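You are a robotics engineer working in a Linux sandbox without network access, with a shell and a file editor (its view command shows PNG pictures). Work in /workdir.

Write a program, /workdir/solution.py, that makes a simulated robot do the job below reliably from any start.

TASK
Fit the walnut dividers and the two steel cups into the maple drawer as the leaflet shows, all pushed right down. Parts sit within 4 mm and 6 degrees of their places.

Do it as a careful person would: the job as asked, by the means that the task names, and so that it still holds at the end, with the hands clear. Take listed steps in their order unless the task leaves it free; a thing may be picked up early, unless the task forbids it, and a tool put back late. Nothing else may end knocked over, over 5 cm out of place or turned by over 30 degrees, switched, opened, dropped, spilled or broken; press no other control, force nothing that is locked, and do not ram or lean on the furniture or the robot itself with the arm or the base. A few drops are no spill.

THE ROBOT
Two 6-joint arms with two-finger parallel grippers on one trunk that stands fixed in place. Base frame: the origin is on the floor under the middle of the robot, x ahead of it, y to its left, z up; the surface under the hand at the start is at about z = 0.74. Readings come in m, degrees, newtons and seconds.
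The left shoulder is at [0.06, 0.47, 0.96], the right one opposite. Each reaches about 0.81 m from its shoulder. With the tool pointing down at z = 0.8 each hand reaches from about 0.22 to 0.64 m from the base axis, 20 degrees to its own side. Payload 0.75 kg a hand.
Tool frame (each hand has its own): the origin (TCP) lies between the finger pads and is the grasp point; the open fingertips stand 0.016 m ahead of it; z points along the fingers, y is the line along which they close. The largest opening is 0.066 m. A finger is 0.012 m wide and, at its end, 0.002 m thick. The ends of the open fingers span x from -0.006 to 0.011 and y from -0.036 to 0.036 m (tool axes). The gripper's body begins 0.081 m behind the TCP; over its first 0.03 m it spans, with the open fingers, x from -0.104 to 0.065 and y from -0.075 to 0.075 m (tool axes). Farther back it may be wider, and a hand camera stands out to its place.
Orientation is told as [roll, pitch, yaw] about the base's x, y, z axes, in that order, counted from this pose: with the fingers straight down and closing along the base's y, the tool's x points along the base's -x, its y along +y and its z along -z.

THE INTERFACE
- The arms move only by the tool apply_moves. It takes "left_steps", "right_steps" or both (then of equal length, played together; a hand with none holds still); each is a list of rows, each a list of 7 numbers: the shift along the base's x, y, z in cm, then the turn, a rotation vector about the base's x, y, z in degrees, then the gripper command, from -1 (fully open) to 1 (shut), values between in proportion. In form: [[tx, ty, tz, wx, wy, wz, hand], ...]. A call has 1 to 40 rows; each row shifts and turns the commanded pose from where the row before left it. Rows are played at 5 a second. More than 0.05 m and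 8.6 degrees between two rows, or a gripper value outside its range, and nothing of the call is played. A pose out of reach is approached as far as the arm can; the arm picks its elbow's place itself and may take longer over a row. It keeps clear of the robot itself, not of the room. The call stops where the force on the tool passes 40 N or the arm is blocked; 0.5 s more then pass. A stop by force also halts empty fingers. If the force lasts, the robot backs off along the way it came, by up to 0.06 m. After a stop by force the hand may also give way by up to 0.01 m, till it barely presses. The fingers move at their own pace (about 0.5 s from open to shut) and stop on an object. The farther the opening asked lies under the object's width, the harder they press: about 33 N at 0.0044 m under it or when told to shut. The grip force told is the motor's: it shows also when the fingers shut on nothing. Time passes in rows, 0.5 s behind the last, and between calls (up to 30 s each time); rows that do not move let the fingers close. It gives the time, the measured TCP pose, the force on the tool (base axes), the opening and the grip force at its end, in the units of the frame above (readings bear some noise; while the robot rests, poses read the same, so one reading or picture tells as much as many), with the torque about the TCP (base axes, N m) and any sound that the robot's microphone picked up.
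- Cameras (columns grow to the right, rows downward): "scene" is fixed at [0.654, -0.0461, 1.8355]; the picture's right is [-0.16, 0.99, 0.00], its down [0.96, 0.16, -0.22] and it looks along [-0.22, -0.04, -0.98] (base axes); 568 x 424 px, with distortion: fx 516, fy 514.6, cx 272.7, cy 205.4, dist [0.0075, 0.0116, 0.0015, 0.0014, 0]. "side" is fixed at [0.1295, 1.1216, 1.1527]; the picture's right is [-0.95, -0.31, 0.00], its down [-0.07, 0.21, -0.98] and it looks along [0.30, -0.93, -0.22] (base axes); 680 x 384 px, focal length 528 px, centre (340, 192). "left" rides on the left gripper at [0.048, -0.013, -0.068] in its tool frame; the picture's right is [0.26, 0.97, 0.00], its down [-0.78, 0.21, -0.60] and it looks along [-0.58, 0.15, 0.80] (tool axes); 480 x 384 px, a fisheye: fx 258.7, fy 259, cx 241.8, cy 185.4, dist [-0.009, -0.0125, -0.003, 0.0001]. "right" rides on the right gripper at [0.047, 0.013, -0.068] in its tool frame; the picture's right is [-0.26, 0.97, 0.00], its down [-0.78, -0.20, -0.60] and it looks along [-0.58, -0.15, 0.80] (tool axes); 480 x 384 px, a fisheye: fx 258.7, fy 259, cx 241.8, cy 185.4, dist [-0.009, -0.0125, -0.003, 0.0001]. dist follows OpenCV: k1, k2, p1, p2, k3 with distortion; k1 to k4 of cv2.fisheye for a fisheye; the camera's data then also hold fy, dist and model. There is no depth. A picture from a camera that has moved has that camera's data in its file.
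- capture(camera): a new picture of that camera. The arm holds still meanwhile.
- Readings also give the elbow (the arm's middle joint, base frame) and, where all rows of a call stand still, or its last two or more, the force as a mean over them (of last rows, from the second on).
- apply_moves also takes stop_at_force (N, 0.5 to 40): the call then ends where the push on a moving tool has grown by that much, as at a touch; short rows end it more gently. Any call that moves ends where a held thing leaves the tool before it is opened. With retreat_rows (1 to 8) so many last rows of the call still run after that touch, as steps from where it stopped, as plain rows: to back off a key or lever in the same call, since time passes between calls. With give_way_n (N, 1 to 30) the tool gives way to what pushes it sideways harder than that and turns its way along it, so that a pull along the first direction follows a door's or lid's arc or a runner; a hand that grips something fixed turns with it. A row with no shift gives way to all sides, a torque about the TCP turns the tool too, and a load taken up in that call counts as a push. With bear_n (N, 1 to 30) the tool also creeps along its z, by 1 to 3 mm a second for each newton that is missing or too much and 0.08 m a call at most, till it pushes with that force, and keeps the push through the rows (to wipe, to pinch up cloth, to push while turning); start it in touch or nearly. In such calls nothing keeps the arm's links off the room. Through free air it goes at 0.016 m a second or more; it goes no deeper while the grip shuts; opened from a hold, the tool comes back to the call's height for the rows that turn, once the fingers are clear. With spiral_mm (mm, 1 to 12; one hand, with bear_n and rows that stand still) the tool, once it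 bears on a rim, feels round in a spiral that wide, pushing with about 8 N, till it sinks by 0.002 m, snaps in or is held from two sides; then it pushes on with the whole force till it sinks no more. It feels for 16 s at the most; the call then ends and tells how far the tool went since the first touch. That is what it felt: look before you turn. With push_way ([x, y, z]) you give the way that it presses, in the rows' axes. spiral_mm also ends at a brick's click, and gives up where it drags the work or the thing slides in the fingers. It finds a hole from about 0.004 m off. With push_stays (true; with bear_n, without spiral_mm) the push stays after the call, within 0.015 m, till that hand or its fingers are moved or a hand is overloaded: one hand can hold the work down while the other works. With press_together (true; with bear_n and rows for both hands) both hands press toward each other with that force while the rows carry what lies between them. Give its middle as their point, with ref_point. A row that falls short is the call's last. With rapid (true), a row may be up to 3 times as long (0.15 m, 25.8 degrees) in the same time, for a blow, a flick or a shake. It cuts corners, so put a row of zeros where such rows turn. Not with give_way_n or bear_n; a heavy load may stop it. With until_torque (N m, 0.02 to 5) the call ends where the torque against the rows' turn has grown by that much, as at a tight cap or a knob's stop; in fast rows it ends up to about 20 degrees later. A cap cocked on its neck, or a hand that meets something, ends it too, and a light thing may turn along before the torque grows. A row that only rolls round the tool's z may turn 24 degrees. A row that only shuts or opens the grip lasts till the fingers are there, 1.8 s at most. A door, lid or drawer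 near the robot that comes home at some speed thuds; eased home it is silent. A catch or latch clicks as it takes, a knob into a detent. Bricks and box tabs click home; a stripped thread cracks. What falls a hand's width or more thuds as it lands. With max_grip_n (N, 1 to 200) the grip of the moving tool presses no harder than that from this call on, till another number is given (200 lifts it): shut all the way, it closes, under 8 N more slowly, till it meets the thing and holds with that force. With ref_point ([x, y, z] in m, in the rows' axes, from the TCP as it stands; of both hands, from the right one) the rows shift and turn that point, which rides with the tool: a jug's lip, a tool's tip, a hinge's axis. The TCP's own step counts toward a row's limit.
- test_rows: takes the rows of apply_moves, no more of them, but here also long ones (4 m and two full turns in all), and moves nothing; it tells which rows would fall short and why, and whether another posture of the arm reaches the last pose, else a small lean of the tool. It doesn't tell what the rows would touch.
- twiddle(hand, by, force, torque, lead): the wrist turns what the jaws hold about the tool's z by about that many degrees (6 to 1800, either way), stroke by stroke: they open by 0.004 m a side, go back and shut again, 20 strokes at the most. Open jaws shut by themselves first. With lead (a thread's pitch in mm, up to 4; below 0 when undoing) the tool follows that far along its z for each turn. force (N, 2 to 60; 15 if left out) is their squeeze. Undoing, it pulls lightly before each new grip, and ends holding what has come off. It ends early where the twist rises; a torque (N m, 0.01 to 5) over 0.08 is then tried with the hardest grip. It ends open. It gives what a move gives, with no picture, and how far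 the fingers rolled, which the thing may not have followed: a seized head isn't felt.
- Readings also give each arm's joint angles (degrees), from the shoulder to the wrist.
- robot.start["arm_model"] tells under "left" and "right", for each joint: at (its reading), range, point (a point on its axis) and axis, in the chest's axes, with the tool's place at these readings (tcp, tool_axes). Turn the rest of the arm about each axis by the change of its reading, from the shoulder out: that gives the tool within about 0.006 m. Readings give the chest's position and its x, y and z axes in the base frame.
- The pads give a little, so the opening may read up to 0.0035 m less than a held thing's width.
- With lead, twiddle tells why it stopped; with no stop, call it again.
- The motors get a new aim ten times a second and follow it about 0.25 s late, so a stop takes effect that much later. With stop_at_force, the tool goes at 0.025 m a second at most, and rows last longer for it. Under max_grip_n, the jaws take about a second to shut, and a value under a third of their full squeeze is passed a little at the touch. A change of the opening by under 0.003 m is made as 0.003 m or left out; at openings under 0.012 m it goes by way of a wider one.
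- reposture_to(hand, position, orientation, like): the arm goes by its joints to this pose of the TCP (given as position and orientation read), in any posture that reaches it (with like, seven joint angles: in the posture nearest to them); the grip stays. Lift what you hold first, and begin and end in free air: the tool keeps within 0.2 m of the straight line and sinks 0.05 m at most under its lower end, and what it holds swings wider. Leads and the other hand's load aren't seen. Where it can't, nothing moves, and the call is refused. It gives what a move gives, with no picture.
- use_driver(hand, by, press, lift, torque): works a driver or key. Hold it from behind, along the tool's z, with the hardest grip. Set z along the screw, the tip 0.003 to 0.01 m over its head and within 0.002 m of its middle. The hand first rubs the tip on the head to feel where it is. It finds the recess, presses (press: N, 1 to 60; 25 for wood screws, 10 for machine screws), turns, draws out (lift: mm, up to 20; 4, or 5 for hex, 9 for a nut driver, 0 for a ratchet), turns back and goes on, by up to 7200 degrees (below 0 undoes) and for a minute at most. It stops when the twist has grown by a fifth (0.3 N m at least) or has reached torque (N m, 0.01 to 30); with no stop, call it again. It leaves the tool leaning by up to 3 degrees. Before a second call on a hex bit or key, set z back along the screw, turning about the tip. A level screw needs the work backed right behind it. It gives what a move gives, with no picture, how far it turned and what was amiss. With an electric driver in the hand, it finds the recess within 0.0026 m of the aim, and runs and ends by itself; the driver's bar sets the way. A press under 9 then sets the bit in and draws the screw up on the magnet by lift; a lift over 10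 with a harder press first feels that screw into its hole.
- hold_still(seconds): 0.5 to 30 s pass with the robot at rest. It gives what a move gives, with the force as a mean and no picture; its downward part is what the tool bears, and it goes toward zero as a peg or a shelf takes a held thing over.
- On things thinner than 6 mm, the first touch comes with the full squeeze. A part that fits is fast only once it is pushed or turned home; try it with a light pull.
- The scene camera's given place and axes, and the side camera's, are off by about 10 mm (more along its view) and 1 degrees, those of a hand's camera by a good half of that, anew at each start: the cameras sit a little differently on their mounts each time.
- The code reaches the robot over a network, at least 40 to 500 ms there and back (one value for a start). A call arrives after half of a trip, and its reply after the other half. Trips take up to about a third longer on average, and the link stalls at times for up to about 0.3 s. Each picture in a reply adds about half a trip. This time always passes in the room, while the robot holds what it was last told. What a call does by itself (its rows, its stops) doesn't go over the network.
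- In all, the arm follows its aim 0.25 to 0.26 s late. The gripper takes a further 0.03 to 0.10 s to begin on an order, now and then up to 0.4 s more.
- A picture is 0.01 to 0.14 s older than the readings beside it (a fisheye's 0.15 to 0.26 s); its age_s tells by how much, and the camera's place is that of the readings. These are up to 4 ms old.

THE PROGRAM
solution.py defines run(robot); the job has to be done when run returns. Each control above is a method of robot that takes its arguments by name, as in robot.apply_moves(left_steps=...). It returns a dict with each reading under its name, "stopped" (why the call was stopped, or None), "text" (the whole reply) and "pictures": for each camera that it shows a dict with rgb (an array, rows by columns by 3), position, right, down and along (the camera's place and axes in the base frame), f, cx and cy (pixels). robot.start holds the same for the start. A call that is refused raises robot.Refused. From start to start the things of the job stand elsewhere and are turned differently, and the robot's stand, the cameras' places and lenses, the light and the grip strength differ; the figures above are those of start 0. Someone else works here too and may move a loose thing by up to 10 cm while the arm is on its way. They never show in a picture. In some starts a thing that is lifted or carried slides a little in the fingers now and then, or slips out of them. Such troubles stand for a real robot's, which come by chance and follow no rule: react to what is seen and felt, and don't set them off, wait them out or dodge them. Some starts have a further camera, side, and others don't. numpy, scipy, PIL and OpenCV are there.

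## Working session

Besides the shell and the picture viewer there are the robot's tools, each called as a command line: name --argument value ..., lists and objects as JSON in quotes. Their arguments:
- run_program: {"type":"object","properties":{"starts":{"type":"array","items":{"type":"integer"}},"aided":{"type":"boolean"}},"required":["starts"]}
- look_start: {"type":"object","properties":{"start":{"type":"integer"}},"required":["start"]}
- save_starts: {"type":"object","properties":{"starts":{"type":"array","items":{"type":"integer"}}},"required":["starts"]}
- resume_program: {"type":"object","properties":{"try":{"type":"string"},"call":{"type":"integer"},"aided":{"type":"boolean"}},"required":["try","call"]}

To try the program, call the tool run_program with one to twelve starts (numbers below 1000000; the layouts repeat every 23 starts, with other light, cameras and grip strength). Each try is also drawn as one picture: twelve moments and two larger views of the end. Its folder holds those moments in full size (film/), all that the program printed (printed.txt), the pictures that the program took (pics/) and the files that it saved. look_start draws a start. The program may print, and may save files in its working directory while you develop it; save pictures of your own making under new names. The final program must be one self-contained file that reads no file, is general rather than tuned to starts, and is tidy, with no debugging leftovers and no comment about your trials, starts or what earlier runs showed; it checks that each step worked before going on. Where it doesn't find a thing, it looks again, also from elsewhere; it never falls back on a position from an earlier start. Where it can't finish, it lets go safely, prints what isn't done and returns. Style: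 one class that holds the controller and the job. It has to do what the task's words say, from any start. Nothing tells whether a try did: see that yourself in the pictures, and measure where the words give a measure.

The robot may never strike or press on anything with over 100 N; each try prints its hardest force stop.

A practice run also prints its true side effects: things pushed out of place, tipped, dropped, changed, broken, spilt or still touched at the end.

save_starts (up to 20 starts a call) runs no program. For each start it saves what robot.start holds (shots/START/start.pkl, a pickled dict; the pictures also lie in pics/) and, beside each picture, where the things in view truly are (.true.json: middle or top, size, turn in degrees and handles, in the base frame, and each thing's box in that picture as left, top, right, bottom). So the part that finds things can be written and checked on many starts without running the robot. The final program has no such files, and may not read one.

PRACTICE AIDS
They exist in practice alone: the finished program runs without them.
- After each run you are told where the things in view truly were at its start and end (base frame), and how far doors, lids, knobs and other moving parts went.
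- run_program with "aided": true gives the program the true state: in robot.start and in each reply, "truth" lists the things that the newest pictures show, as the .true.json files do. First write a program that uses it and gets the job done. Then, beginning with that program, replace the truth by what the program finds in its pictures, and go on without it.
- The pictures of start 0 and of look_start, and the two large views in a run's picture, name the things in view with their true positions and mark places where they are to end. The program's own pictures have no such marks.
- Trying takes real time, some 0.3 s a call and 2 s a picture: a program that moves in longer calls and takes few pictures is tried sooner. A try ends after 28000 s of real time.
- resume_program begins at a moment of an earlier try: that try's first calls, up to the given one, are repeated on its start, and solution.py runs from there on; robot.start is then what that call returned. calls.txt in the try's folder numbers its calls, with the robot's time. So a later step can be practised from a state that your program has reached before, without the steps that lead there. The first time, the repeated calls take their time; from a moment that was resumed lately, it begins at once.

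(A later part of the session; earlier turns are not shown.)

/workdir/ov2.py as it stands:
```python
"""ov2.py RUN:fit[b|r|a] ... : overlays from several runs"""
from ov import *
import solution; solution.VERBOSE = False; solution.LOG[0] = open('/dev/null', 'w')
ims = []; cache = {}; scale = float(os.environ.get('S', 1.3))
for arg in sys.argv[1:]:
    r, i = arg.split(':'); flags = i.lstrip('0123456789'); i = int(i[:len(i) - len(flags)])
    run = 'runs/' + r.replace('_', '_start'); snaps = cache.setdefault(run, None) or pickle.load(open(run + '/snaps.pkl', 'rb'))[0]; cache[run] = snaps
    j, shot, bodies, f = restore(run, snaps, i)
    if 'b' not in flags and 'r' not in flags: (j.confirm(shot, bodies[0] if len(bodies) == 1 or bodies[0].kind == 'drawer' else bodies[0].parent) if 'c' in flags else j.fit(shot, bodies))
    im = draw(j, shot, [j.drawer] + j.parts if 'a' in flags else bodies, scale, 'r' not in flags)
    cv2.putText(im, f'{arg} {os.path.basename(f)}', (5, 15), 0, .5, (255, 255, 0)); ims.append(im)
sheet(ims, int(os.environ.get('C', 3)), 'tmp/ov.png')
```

```bash
cd /workdir && cat src/c_eyes.py src/c_find.py
```

```text
    # Seeing: the things' modelled edges are fitted to the edges in a picture.

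    def shoot(self, camera, picture=None):
        """Takes a picture and scales its colours so that lit maple has a green of 1."""
        picture = picture or self.robot.capture(camera=camera.name)["pictures"][camera.name]
        image = cv2.GaussianBlur(picture["rgb"].astype(np.float32), (0, 0), 0.7)
        colours = image[::3, ::3].reshape(-1, 3)
        red, yellow = -np.diff(np.log(colours + 3)).T
        maple = (red > 0.05) & (red < 0.36) & (yellow > 0.25) & (yellow < 0.66) & (yellow > 1.25 * red) & (colours[:, 1] > 70)
        if camera.gain is None or maple.mean() > 0.15:
            camera.gain = np.full(3, 140.0)
            if maple.sum() > 200:
                maple &= yellow > np.percentile(yellow[maple], 80) - 0.14
                green = np.percentile(colours[maple, 1], 85)
                maple &= colours[:, 1] > 0.75 * green
                camera.gain = green * np.exp([np.median(red[maple]) - 0.18, 0, 0.38 - np.median(yellow[maple])])
        if camera.parent:
            clear = self.finger_mask(picture, camera.local, camera.parent.gap)
            self.doubt[camera.parent.slot, camera.parent.slot] += np.eye(6) * (0.03 * DEG) ** 2
        else:
            clear = np.pad(np.ones(np.subtract(image.shape[:2], 8), bool), 4)
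        return Record(camera=camera, picture=picture, clear=clear, gap=camera.parent and camera.parent.gap,
                      image=image / camera.gain.astype(np.float32))

    @staticmethod
    def finger_mask(picture, mount, gap):
        """Which pixels of a hand camera are free of its fingers and of the lens's rim."""
        clear = np.zeros(picture["rgb"].shape[:2], np.uint8)
        cv2.circle(clear, (round(picture["cx"]), round(picture["cy"])), round(1.02 * picture["f"]), 1, -1)
        blade = [(6.5, 1.1, 16), (6.5, 0, 16), (-2.4, 0, 14.4), (17, 23, -36), (17, 6, -36), (-26, 6, -45), (-26, 23, -45)]
        knuckle = [(18 + 11 * np.cos(a), y, -50 + 11 * np.sin(a)) for a in np.arange(12) * np.pi / 6 for y in (6, 26)]
        root = [(x, y, z) for x in (-27, 14) for y in (6, 25) for z in (-45, -85)]
        for hull in map(np.array, (blade, knuckle, root)):
            dense = (hull[:, None, None] + (hull - hull[:, None])[:, :, None] * np.linspace(0, 1, 5)[:, None]).reshape(-1, 3)
            for side in (-1, 1):
                pixels = project(picture, apply(inverse(mount), (dense * MM + [0, gap / 2, 0]) * [1, side, 1]))
                cv2.fillConvexPoly(clear, cv2.convexHull(np.round(pixels).astype(np.int32)), 0)
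        return cv2.erode(clear, np.ones((9, 9), np.uint8), borderValue=0) > 0

    def calibrate(self, camera, shots):
        """Shifts a hand camera's estimate until the fingers' modelled outlines lie on those in its pictures."""
        lines = np.array([[[8.18, 4.81, 11.88], [13.93, 15.75, -15.21]], [[-4.34, 0.69, 9.61], [-15.13, 3.58, -21.25]]]) * MM
        for reach, deviation in ((40, 5 * MM), (8, 1.5 * MM), (4, 0.5 * MM)):
            offsets, back, slopes, strengths = np.arange(-reach - 4, reach + 4.01, 0.5), inverse(camera.local), [], []
            for shot, side in product(shots, (1, -1)):
                ends = (lines + [0, shot.gap / 2, 0]) * [1, side, 1]
                way = np.repeat(ends[:, 1] - ends[:, 0], 16, 0)
                points = np.repeat(ends[:, 0], 16, 0) + way * np.tile(np.linspace(0, 1, 16), 2)[:, None]
                pixels, ahead, inside, *moved = (project(shot.picture, apply(back, each)) for each in (
                    points, points + 0.01 * way, ends.mean((0, 1)), *(points - 1e-5 * np.eye(3)[:, None])))
                normal = (ahead - pixels)[:, ::-1] * [-1, 1]
                normal *= (np.sign((normal * (pixels - inside)).sum(1)) / np.linalg.norm(normal, axis=1))[:, None]
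                slopes.append(((np.array(moved) - pixels) * normal).sum(2).T / 1e-5)
                colours = cv2.remap(shot.image, (pixels[:, None] + offsets[:, None] * normal[:, None]).astype(np.float32), None,
                                    cv2.INTER_LINEAR, borderMode=cv2.BORDER_REPLICATE)
                change = np.linalg.norm(np.gradient(colours, axis=1), axis=2)
                peak = (change > np.roll(change, 1, 1)) & (change >= np.roll(change, -1, 1)) & (np.abs(offsets) <= reach)
                dark = self.materials(colours)[AIR]
                strengths.append(peak * ramp(change, 0.01, 0.05) * np.roll(dark, 6, 1) * (1 - np.roll(dark, -6, 1)))
            camera.local = shift(*deviation * self.search(np.vstack(slopes) * deviation, offsets, np.vstack(strengths))) @ camera.local
        self.refresh()
        for shot in shots:
            shot.clear = self.finger_mask(shot.picture, camera.local, shot.gap)

    @staticmethod
    def materials(colours):
        """How well colours suit each material; the first entry is for the dark robot."""
        logs = np.log(colours + 0.025)
        light, red, yellow = logs[..., 1], logs[..., 0] - logs[..., 1], logs[..., 1] - logs[..., 2]
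        hue, blur = red - yellow * (0.8 - 0.33 * np.minimum(yellow, 1.2)), 0.06 * ramp(light, -1.2, -2.4)
        maple = ramp(yellow, 0.14, 0.27) * ramp(hue - blur, 0.04, -0.02) * ramp(light, -3.0, -2.3)
        walnut = ramp(red, 0.04, 0.1) * ramp(hue + blur, -0.035, 0.015) * ramp(light + 1.5 * np.minimum(red, 0.4), 0.45, 0.15)
        paint = ramp(yellow, 0.36, 0.24) * ramp(light, -1.1, -0.7) * ramp(red, -0.09, -0.03)
        steel = ramp(yellow, 0.42, 0.28) * ramp(red, 0.3, 0.2)
        dark = ramp(light, -0.7, -1.0) * ramp(red + yellow, 0.5, 0.35)
        return np.stack([dark, maple, walnut, paint, steel])

    @staticmethod
    def finish(thing, hit, upward):
        """Material and rough brightness of points on a thing."""
        x, y, z = np.abs(hit.T) / MM
        if thing.kind == "drawer":
            paint = hit[:, 0] / MM < 0.01 - HALF_U - WALL
            beyond = np.maximum(x - HALF_U, y - HALF_V)
            groove = (z < RIM - 0.01) & (beyond > 0.01) & (beyond < WALL / 2)
            shade = np.where(groove, 0.4, np.where(upward, np.where(z > 20, 1.0, 0.8), 0.62))
            return np.where(paint, PAINT, MAPLE), np.where(paint, np.where(upward, 1.4, 0.9), shade)
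        if thing.kind == "cup":
            return STEEL, np.where(upward & (z > 30), 1.2, 0.4)
        if thing.kind == "hand":
            return AIR, 0
        groove = (y < 5.9) & (x < 150) & (thing.kind == "long")
        return WALNUT, np.where(upward & (z > 24), 0.38, np.where(groove, 0.15, 0.21))

    def surfaces(self, camera, targets):
        """For rays from a camera through targets: distance, material, shade and face number of the first hit."""
        nearest = np.full(len(targets), np.inf)
        material, shade, face, grazing = (np.zeros(len(targets), kind) for kind in (int, float, float, bool))
        things = [self.drawer, *self.parts, *[arm for arm in self.arms if arm is not camera.parent]]
        for number, thing in enumerate(filter(None, things)):
            back = inverse(thing.pose)
            start = apply(back, camera.pose[:3, 3])
            way = apply(back, targets) - start
            slope = 1 / np.where(np.abs(way) < 1e-12, 1e-12, way).T[:, :, None]
            low, high = (thing.shape.boxes - start).transpose(1, 2, 0)[:, :, None]
            enter = np.minimum(low * slope, high * slope)
            near = enter.max(0)
            near[(near > np.maximum(low * slope, high * slope).min(0)) | (near < 0)] = np.inf
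            box = near.argmin(1)
            rays = np.flatnonzero(near[np.arange(len(box)), box] < nearest)
            nearest[rays] = near[rays, box[rays]]
            axis = enter[:, rays, box[rays]].argmax(0)
            hit = start + way[rays] * nearest[rays, None]
            face[rays] = 10 * number + 3 * axis + 1.5 + hit[np.arange(len(rays)), axis]
            material[rays], shade[rays] = self.finish(thing, hit, np.abs(thing.pose[2, axis]) > 0.7)
            grazing[rays] = (np.abs(way[rays, axis]) < 0.17 * np.linalg.norm(way[rays], axis=1)) & (material[rays] == WALNUT)
        return nearest, material, shade, face, grazing

    def outline(self, shot, bodies, spacing):
        """The edge points of bodies that the camera should see, and what should lie on either side of them."""
        points = np.vstack([apply(body.pose, body.shape.points) for body in bodies])
        ways, outs = np.hstack([np.array([body.shape.ways, body.shape.outs]) @ body.pose[:3, :3].T for body in bodies])
        labels = np.concatenate([body.shape.labels + 1000 * i for i, body in enumerate(bodies)])
        ranks = np.concatenate([body.shape.ranks for body in bodies])
        back, origin = inverse(shot.camera.pose), shot.camera.pose[:3, 3]
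        pixels = project(shot.picture, apply(back, points))
        tangent = project(shot.picture, apply(back, points + 1.5 * MM * ways)) - pixels
        step = np.linalg.norm(tangent, axis=1) + 1e-9
        column, row = np.clip(np.round(pixels), 0, np.array(shot.clear.shape[::-1]) - 1).astype(int).T
        keep = shot.clear[row, column] & (step > 0.25) & (ranks % np.clip(np.round(spacing / step), 1, 50) == 0)
        keep[keep] = self.surfaces(shot.camera, points[keep])[0] > 0.998
        points, labels, pixels, tangent = points[keep], labels[keep], pixels[keep], tangent[keep] / step[keep, None]
        normal = tangent[:, ::-1] * [-1, 1]
        slope = np.stack([((project(shot.picture, apply(back, points + 1e-5 * e)) - pixels) * normal).sum(1)
                          for e in np.eye(3)], 1) / 1e-5
        probes = points + np.array([-2.6, -0.3, 0.3, 2.6])[:, None, None] * slope / (slope ** 2).sum(1)[:, None]
        _, material, shade, face, grazing = (v.reshape(4, -1) for v in self.surfaces(shot.camera, probes.reshape(-1, 3)))
        same = np.abs(np.diff(face, axis=0)) < 1e-5
        real = ((material[0] != material[3]) | (np.abs(shade[0] - shade[3]) > 0.05)) & ~same[1]
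        sweep, moves = np.c_[slope, np.cross(points - origin, slope)], np.zeros((len(points), len(self.doubt)))
        for i, body in enumerate(bodies):
            moves[labels // 1000 == i] = sweep[labels // 1000 == i] @ (self.levers(body, origin) - self.levers(shot.camera, origin))
        scale, radius = np.linalg.norm(slope, axis=1), np.array([body.shape.radius for body in bodies])[labels // 1000]
        inset = radius * scale * np.interp((outs[keep] * slope).sum(1) / scale, (-2, -1, -0.6, 0.6, 1, 2), (-1, 0, -0.15, 0.15, 0, 1))
        edges = dict(pixels=pixels - inset[:, None] * normal, tangent=tangent, normal=normal, labels=labels, moves=moves,
                     alone=same[0] & same[2] & ~grazing.any(0), faint=grazing.any(0), scale=scale, material=material[::3].T,
                     sign=np.sign(shade[3] - shade[0]) * ~(grazing | np.isin(material, (AIR, STEEL)))[::3].any(0))
        return Record(**{name: values[real] for name, values in edges.items()})

    def candidates(self, shot, edges, reach):
        """Offsets across each edge point, the strength of fitting picture edges there, and how much a lack of them tells."""
        offsets = np.arange(-reach - 3, reach + 3.01, 0.5)
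        places = (edges.pixels[:, None, None] + offsets[:, None, None] * edges.normal[:, None, None]
                  + np.arange(-2, 3)[:, None] * edges.tangent[:, None, None]).astype(np.float32)
        places = places.reshape(len(places), -1, 2)
        colours = cv2.remap(shot.image, places, None, cv2.INTER_LINEAR, borderMode=cv2.BORDER_REPLICATE)
        colours = colours.reshape(len(places), len(offsets), 5, 3).mean(2)
        clear = cv2.remap(shot.clear.astype(np.uint8), places[:, 2::5], None, cv2.INTER_NEAREST)
        level = gaussian_filter1d(colours.mean(2), 5, axis=1) + 0.12
        change = np.gradient(colours, 0.5, axis=1)
        bright = change.mean(2)
        tint = np.linalg.norm(change - bright[..., None] * colours / (colours.mean(2, keepdims=True) + 0.02), axis=2)
        unknown = np.isin(edges.material, (AIR, STEEL))
        mixed = edges.material[:, :1] != edges.material[:, 1:]
        response = np.hypot(bright, np.where(mixed, 1, 0.5) * tint)
        suits, rows, sides = self.materials(colours), np.arange(len(places)), []
        for side, roll in ((0, 5), (1, -5)):
            own, other = edges.material[:, side], edges.material[:, 1 - side]
            suit = np.where((own == AIR)[:, None], 1 - 0.7 * suits[other, rows] * (other != STEEL)[:, None], suits[own, rows])
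            sides.append(np.roll(0.15 + 0.85 * suit, roll, 1))
        fitting = sides[0] * sides[1]
        before, after = np.roll(response, 1, 1), np.roll(response, -1, 1)
        peak = (response > before) & (response >= after) & (np.abs(offsets) <= reach) & (clear > 0)
        peak &= response > 0.6 * np.maximum(np.roll(response, 4, 1), np.roll(response, -4, 1))
        contrast = (response / level / 0.03) ** 2
        strength = peak * contrast / (1 + contrast) * fitting * np.where(edges.sign[:, None] * bright < 0, np.where(mixed, 0.8, 0.45), 1)
        exact = offsets + 0.25 * (before - after) / np.minimum(before - 2 * response + after, -1e-9)
        middle = len(offsets) // 2
        hidden = ((suits[0][:, [middle - 5, middle + 5]] > 0.5) & ~unknown).any(1)
        telling = ~hidden * np.where(edges.faint, 0.3, 1 - 0.7 * fitting[:, middle] * ~unknown.all(1))
        return offsets, strength, np.where(peak, exact, 0), telling

    @staticmethod
    def search(moves, offsets, strength):
        """The step, in standard deviations, that puts the most edge points on picture edges."""
        _, sizes, basis = np.linalg.svd(moves / np.sqrt(len(moves)), full_matrices=False)
        basis = basis[:np.clip((sizes > 0.4).sum(), 1, 7)]
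        moves, size, rows = moves @ basis.T, len(basis), np.arange(len(moves))
        products = (moves[:, :, None] * moves[:, None]).reshape(len(moves), -1)
        tables = {}
        for blur in (5.0, 3.0, 1.8, 1.0):
            mass, pull = (gaussian_filter1d(values, 2 * blur, axis=1, mode="constant") * 5 * blur
                          for values in (strength, strength * offsets))
            tables[blur] = mass, pull / (mass + 1e-9)

        def cells(guesses):
            return np.clip(np.round((guesses @ moves.T - offsets[0]) * 2), 0, len(offsets) - 1).astype(int)

        def best(guesses, blur, count):
            scores = np.minimum(tables[blur][0][rows, cells(guesses)], 1).sum(1) - 1.5 * (guesses ** 2).sum(1)
            return guesses[np.argsort(-scores)[:count]]

        def improve(guesses, blurs):
            for blur in blurs:
                index = cells(guesses)
                mass, pull = (table[rows, index] for table in tables[blur])
                weight = mass / (mass + 0.25) / (3 * blur) ** 2
                normal = (weight @ products).reshape(-1, size, size) + np.eye(size)
                guesses = np.linalg.solve(normal, ((weight * pull) @ moves)[..., None])[..., 0]
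            return guesses

        random = np.random.default_rng(0)
        soft = np.linalg.cholesky(np.linalg.inv(moves.T @ moves / len(moves) / 16 + np.eye(size)))
        guesses = np.vstack([np.zeros(size), best(random.normal(size=(1500, size)), 3.0, 120)])
        guesses = np.vstack([improve(guesses[:40], (5.0, 5.0)), guesses])
        for _ in range(3):
            leaders = best(improve(guesses, (3.0, 3.0, 1.8, 1.8, 1.8, 1.0, 1.0)), 1.0, 12)
            guesses = np.vstack([leaders, np.repeat(leaders, 9, 0) + random.normal(size=(108, size)) @ soft.T])
        return leaders[0] @ basis

    def fit(self, shot, bodies):
        """Corrects the estimate by the edges of bodies in a picture, and gives the share of them that is there."""
        root, total = np.linalg.cholesky(self.doubt + 1e-14 * np.eye(len(self.doubt))), np.zeros(len(self.doubt))
        unit = np.eye(len(total))
        for stage in ("wide", "near", 2.5, 1.5, 1.5):
            edges = self.outline(shot, bodies, 7 if isinstance(stage, str) else 4.5)
            if len(edges.pixels) < 10:
                return 0.0
            moves = edges.moves @ root
            if isinstance(stage, str):
                scope = unit if stage == "wide" else np.linalg.cholesky(np.linalg.inv(unit + moves.T @ moves / len(moves) / 25))
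                reach = int(np.clip(2.5 * np.percentile(np.linalg.norm(moves @ scope, axis=1), 80) + 2, 4, 45))
                step = scope @ self.search(moves @ scope, *self.candidates(shot, edges, reach)[:2])
            else:
                _, strength, exact, telling = self.candidates(shot, edges, 3)
                choice = (strength * np.exp(-0.5 * (exact / stage) ** 2)).argmax(1)
                found, offset = (values[np.arange(len(choice)), choice] for values in (strength, exact))
                _, edge, crowd = np.unique(edges.labels, return_inverse=True, return_counts=True)
                bevel = np.hypot(0.12, 0.2 * MM * edges.scale)
                trust = found ** 2 * np.where(edges.alone, 1, 0.15) / (0.45 ** 2 + crowd[edge] * bevel ** 2)
                step = np.zeros(len(total))
                for _ in range(4):
                    miss = offset - moves @ step
                    weighted = moves.T * trust / (1 + (miss / (0.35 + bevel) / stage) ** 2) ** 2
                    step = np.linalg.solve(weighted @ moves + unit, weighted @ offset - total)
                hit = (found > 0.25) & (np.abs(miss) < 0.8 + 1.5 * bevel)
            self.nudge(root @ step)
            total += step
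        self.doubt = root @ np.linalg.solve(weighted @ moves + unit, root.T)
        return hit.sum() / (np.maximum(hit, telling).sum() + 3)

    # Finding: a thing's pattern is slid and turned over the picture, as it looks from straight above.

    def cues(self, shot, height):
        """What a picture shows on the chart's cells at a height in mm, as maps from 0 to 1."""
        points = apply(inverse(shot.camera.pose), CHART + [0, 0, height * MM])
        pixels = project(shot.picture, points).astype(np.float32)
        colours = cv2.remap(shot.image, pixels, None, cv2.INTER_LINEAR)
        seen = cv2.remap(shot.clear.astype(np.uint8), pixels, None, cv2.INTER_NEAREST) * (points[..., 2] > 0)
        suits, logs = self.materials(colours), np.log(colours + 0.025)
        blue = (logs[..., 2] - logs[..., 0]) * seen
        usual = np.percentile(blue[(seen > 0) & (colours[..., 1] > 0.3)], 94)
        nearby = cv2.blur(cv2.dilate(cv2.blur(blue, (7, 7)), np.ones((25, 25), np.uint8)), (15, 15))
        table = ramp(blue - np.clip(nearby, usual - 0.12, usual), -0.17, -0.06) * ramp(logs[..., 1], -1.4, -1.05)
        ridge = cv2.morphologyEx(logs[..., 1], cv2.MORPH_TOPHAT, np.ones((5, 5), np.uint8))
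        maps = dict(wood=np.maximum(suits[MAPLE], suits[WALNUT]), walnut=suits[WALNUT],
                    paint=suits[PAINT] * (1 - table), steel=suits[STEEL] * (1 - table), rim=suits[STEEL] * ramp(ridge, 0.05, 0.6),
                    table=table)
        return {name: values * seen for name, values in maps.items()}

    def pattern(self, thing):
        """Layers of cue, height, margin and rectangles (middles and half sizes), in mm, and the turns to try."""
        u, v = HALF_U + WALL, HALF_V + WALL
        if thing.kind == "drawer":
            return [("wood", 70, 18, [(0, 0, u, v)]), ("paint", 95, 18, [(-u - 9, 0, 10, 137)])], range(0, 360, 4)
        if thing.kind == "cup":
            return [("steel", 55, 20, [(0, 0, 28, 28)]),
                    ("rim", 72, 7, [(26, 0, 2, 27), (-26, 0, 2, 27), (0, 26, 27, 2), (0, -26, 27, 2)])], range(0, 90, 5)
        bars = [(*part.local[:2, 3] / MM, PART_SIZES[part.kind][0] / 2, 7) for part in self.family(thing)]
        return [("walnut", 42, 16, bars), ("wood", 6, 15, [(0, 0, *RESTS[thing.kind][0])] + bars)], range(0, 360, 4)

    def vacant(self, shot, thing, height):
        """Which cells of the chart, at a height in mm, lie over the table and are seen clear of the other things."""
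        back, free = inverse(shot.camera.pose), np.ones(shot.clear.shape, np.float32)
        for other in self.things:
            for body in {other, *self.family(other)} - {thing}:
                corners = apply(back @ body.pose, np.array([corner for box in body.shape.boxes for corner in product(*box.T)]))
                cv2.fillConvexPoly(free, cv2.convexHull(project(shot.picture, corners).astype(np.int32)), float(other is thing))
        pixels = project(shot.picture, apply(back, CHART + [0, 0, height * MM])).astype(np.float32)
        return cv2.remap(free, pixels, None, cv2.INTER_NEAREST) * self.on_table(CHART, -20 * MM)

    def on_table(self, points, margin):
        low, high = self.table_top
        return ((points[..., :2] > low + margin) & (points[..., :2] < high - margin)).all(-1)

    def sightings(self, shot, thing):
        """The few level poses on the table at which a thing's pattern stands out most."""
        layers, yaws = self.pattern(thing)
        vacant, scores = self.vacant(shot, thing, layers[0][1]), np.ones((len(yaws), *CHART.shape[:2]), np.float32)
        for cue, height, margin, rectangles in layers:
            values = self.cues(shot, height)[cue].astype(np.float32)
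            middles, halves = np.array(rectangles).reshape(-1, 2, 2).transpose(1, 0, 2)
            reach = int((np.linalg.norm(np.abs(middles) + halves, axis=1).max() + margin) * MM / CELL)
            cells = np.moveaxis(np.mgrid[-reach:reach + 1, -reach:reach + 1], 0, -1) * CELL / MM
            for score, yaw in zip(scores, yaws):
                outside = (np.abs((cells @ turn(z=yaw * DEG)[:2, :2])[:, :, None] - middles) - halves).max(3).min(2)
                inside = ramp(outside, 1.5, -1.5)
                band = (1 - inside) * (outside < margin)
                score *= np.maximum(cv2.filter2D(values, -1, inside / inside.sum() - band / band.sum()), 0.01)
                if cue == layers[0][0]:
                    score *= ramp(cv2.filter2D(vacant, -1, inside / inside.sum()), 0.5, 0.85)
        poses, least = [], max(0.5 * scores.max(), 0.015)
        while len(poses) < 4 and scores.max() > least:
            index, row, column = np.unravel_index(scores.argmax(), scores.shape)
            poses.append(shift(*CHART[row, column]) @ turn(z=yaws[index] * DEG) @ shift(z=-thing.shape.boxes[:, 0, 2].min()))
            self.last_scores.append(scores.max())
            alike = np.abs((np.subtract(yaws, yaws[index]) + 180) % 360 - 180) < 100
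            scores[alike, max(row - 12, 0):row + 13, max(column - 12, 0):column + 13] = 0
        return poses

    def outline_table(self, shot):
        """Puts the table where its outline holds the most blue."""
        blue = cv2.boxFilter(self.cues(shot, 0)["table"] ** 2, -1, np.round(TABLE_SIZE[::-1] / CELL).astype(int), borderType=cv2.BORDER_CONSTANT)
        self.table_top = CHART.reshape(-1, 3)[blue.argmax(), :2] + np.outer((-0.5, 0.5), TABLE_SIZE)

    def place_leaflet(self, shot):
        """Stands the leaflet beyond the drawer, where its outline parts paper from the rest most clearly."""
        corners = np.array([(55, -210, 265), (-97, -210, 0), (-97, 210, 0), (55, 210, 265)]) * MM
        border, middle = np.linspace(corners, np.roll(corners, 1, 0), 16).reshape(-1, 3), corners.mean(0)
        points = np.vstack([middle + (border - middle) * scale for scale in (0.94, 0.975, 1.025, 1.06)])
        poses = np.array([shift(*self.drawer.pose[:2, 3], TABLE) @ shift(x, y) @ turn(z=yaw * DEG) for x, y, yaw in
                          product(np.arange(0.22, 0.42, 0.008), np.arange(-0.25, 0.25, 0.01), range(-9, 10, 3))])
        seen = inverse(shot.camera.pose) @ poses
        pixels = project(shot.picture, points @ seen[:, :3, :3].transpose(0, 2, 1) + seen[:, None, :3, 3]).astype(np.float32)
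        paper = cv2.remap(self.materials(shot.image)[PAINT], pixels, None, cv2.INTER_NEAREST, borderMode=cv2.BORDER_REPLICATE)
        scores = paper @ np.repeat([1, -1], len(points) // 2)
        self.last_scores = [scores.max() / len(points) * 2]
        self.things.append(self.add("leaflet", None, poses[scores.argmax()], 0, 0))

    def locate(self, thing, shot):
        """Puts a thing where a picture shows it best, with the camera's error; tells whether it was there."""
        before = self.remember()
        best, least = before, self.enough(thing) - 0.1
        for pose in self.sightings(shot, thing):
            self.recall(before)
            self.settle(thing, None, pose, (4, 4, 0.3), (0.1, 0.1, 3))
            link = np.eye(len(self.doubt))
            link[thing.slot] += np.diag([1, 1, 0, 0, 0, 1]) @ np.linalg.solve(
                carry(pose, pose[:3, 3]), self.levers(shot.camera, pose[:3, 3]))
            self.doubt = link @ self.doubt @ link.T
            share = self.fit(shot, self.family(thing))
            if share > least:
                best, least = self.remember(), share + 0.12
            if least > 1:
                break
        self.recall(best)
        self.things += [thing] * (best is not before and thing not in self.things)
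        return best is not before
```

```bash
cd /workdir && export OMP_NUM_THREADS=1 OPENBLAS_NUM_THREADS=1; S=1.3 C=3 python ov2.py 017_206:291 017_206:294b 017_206:294 017_206:295b 017_206:295 017_206:296
```

```text
(no output)
```

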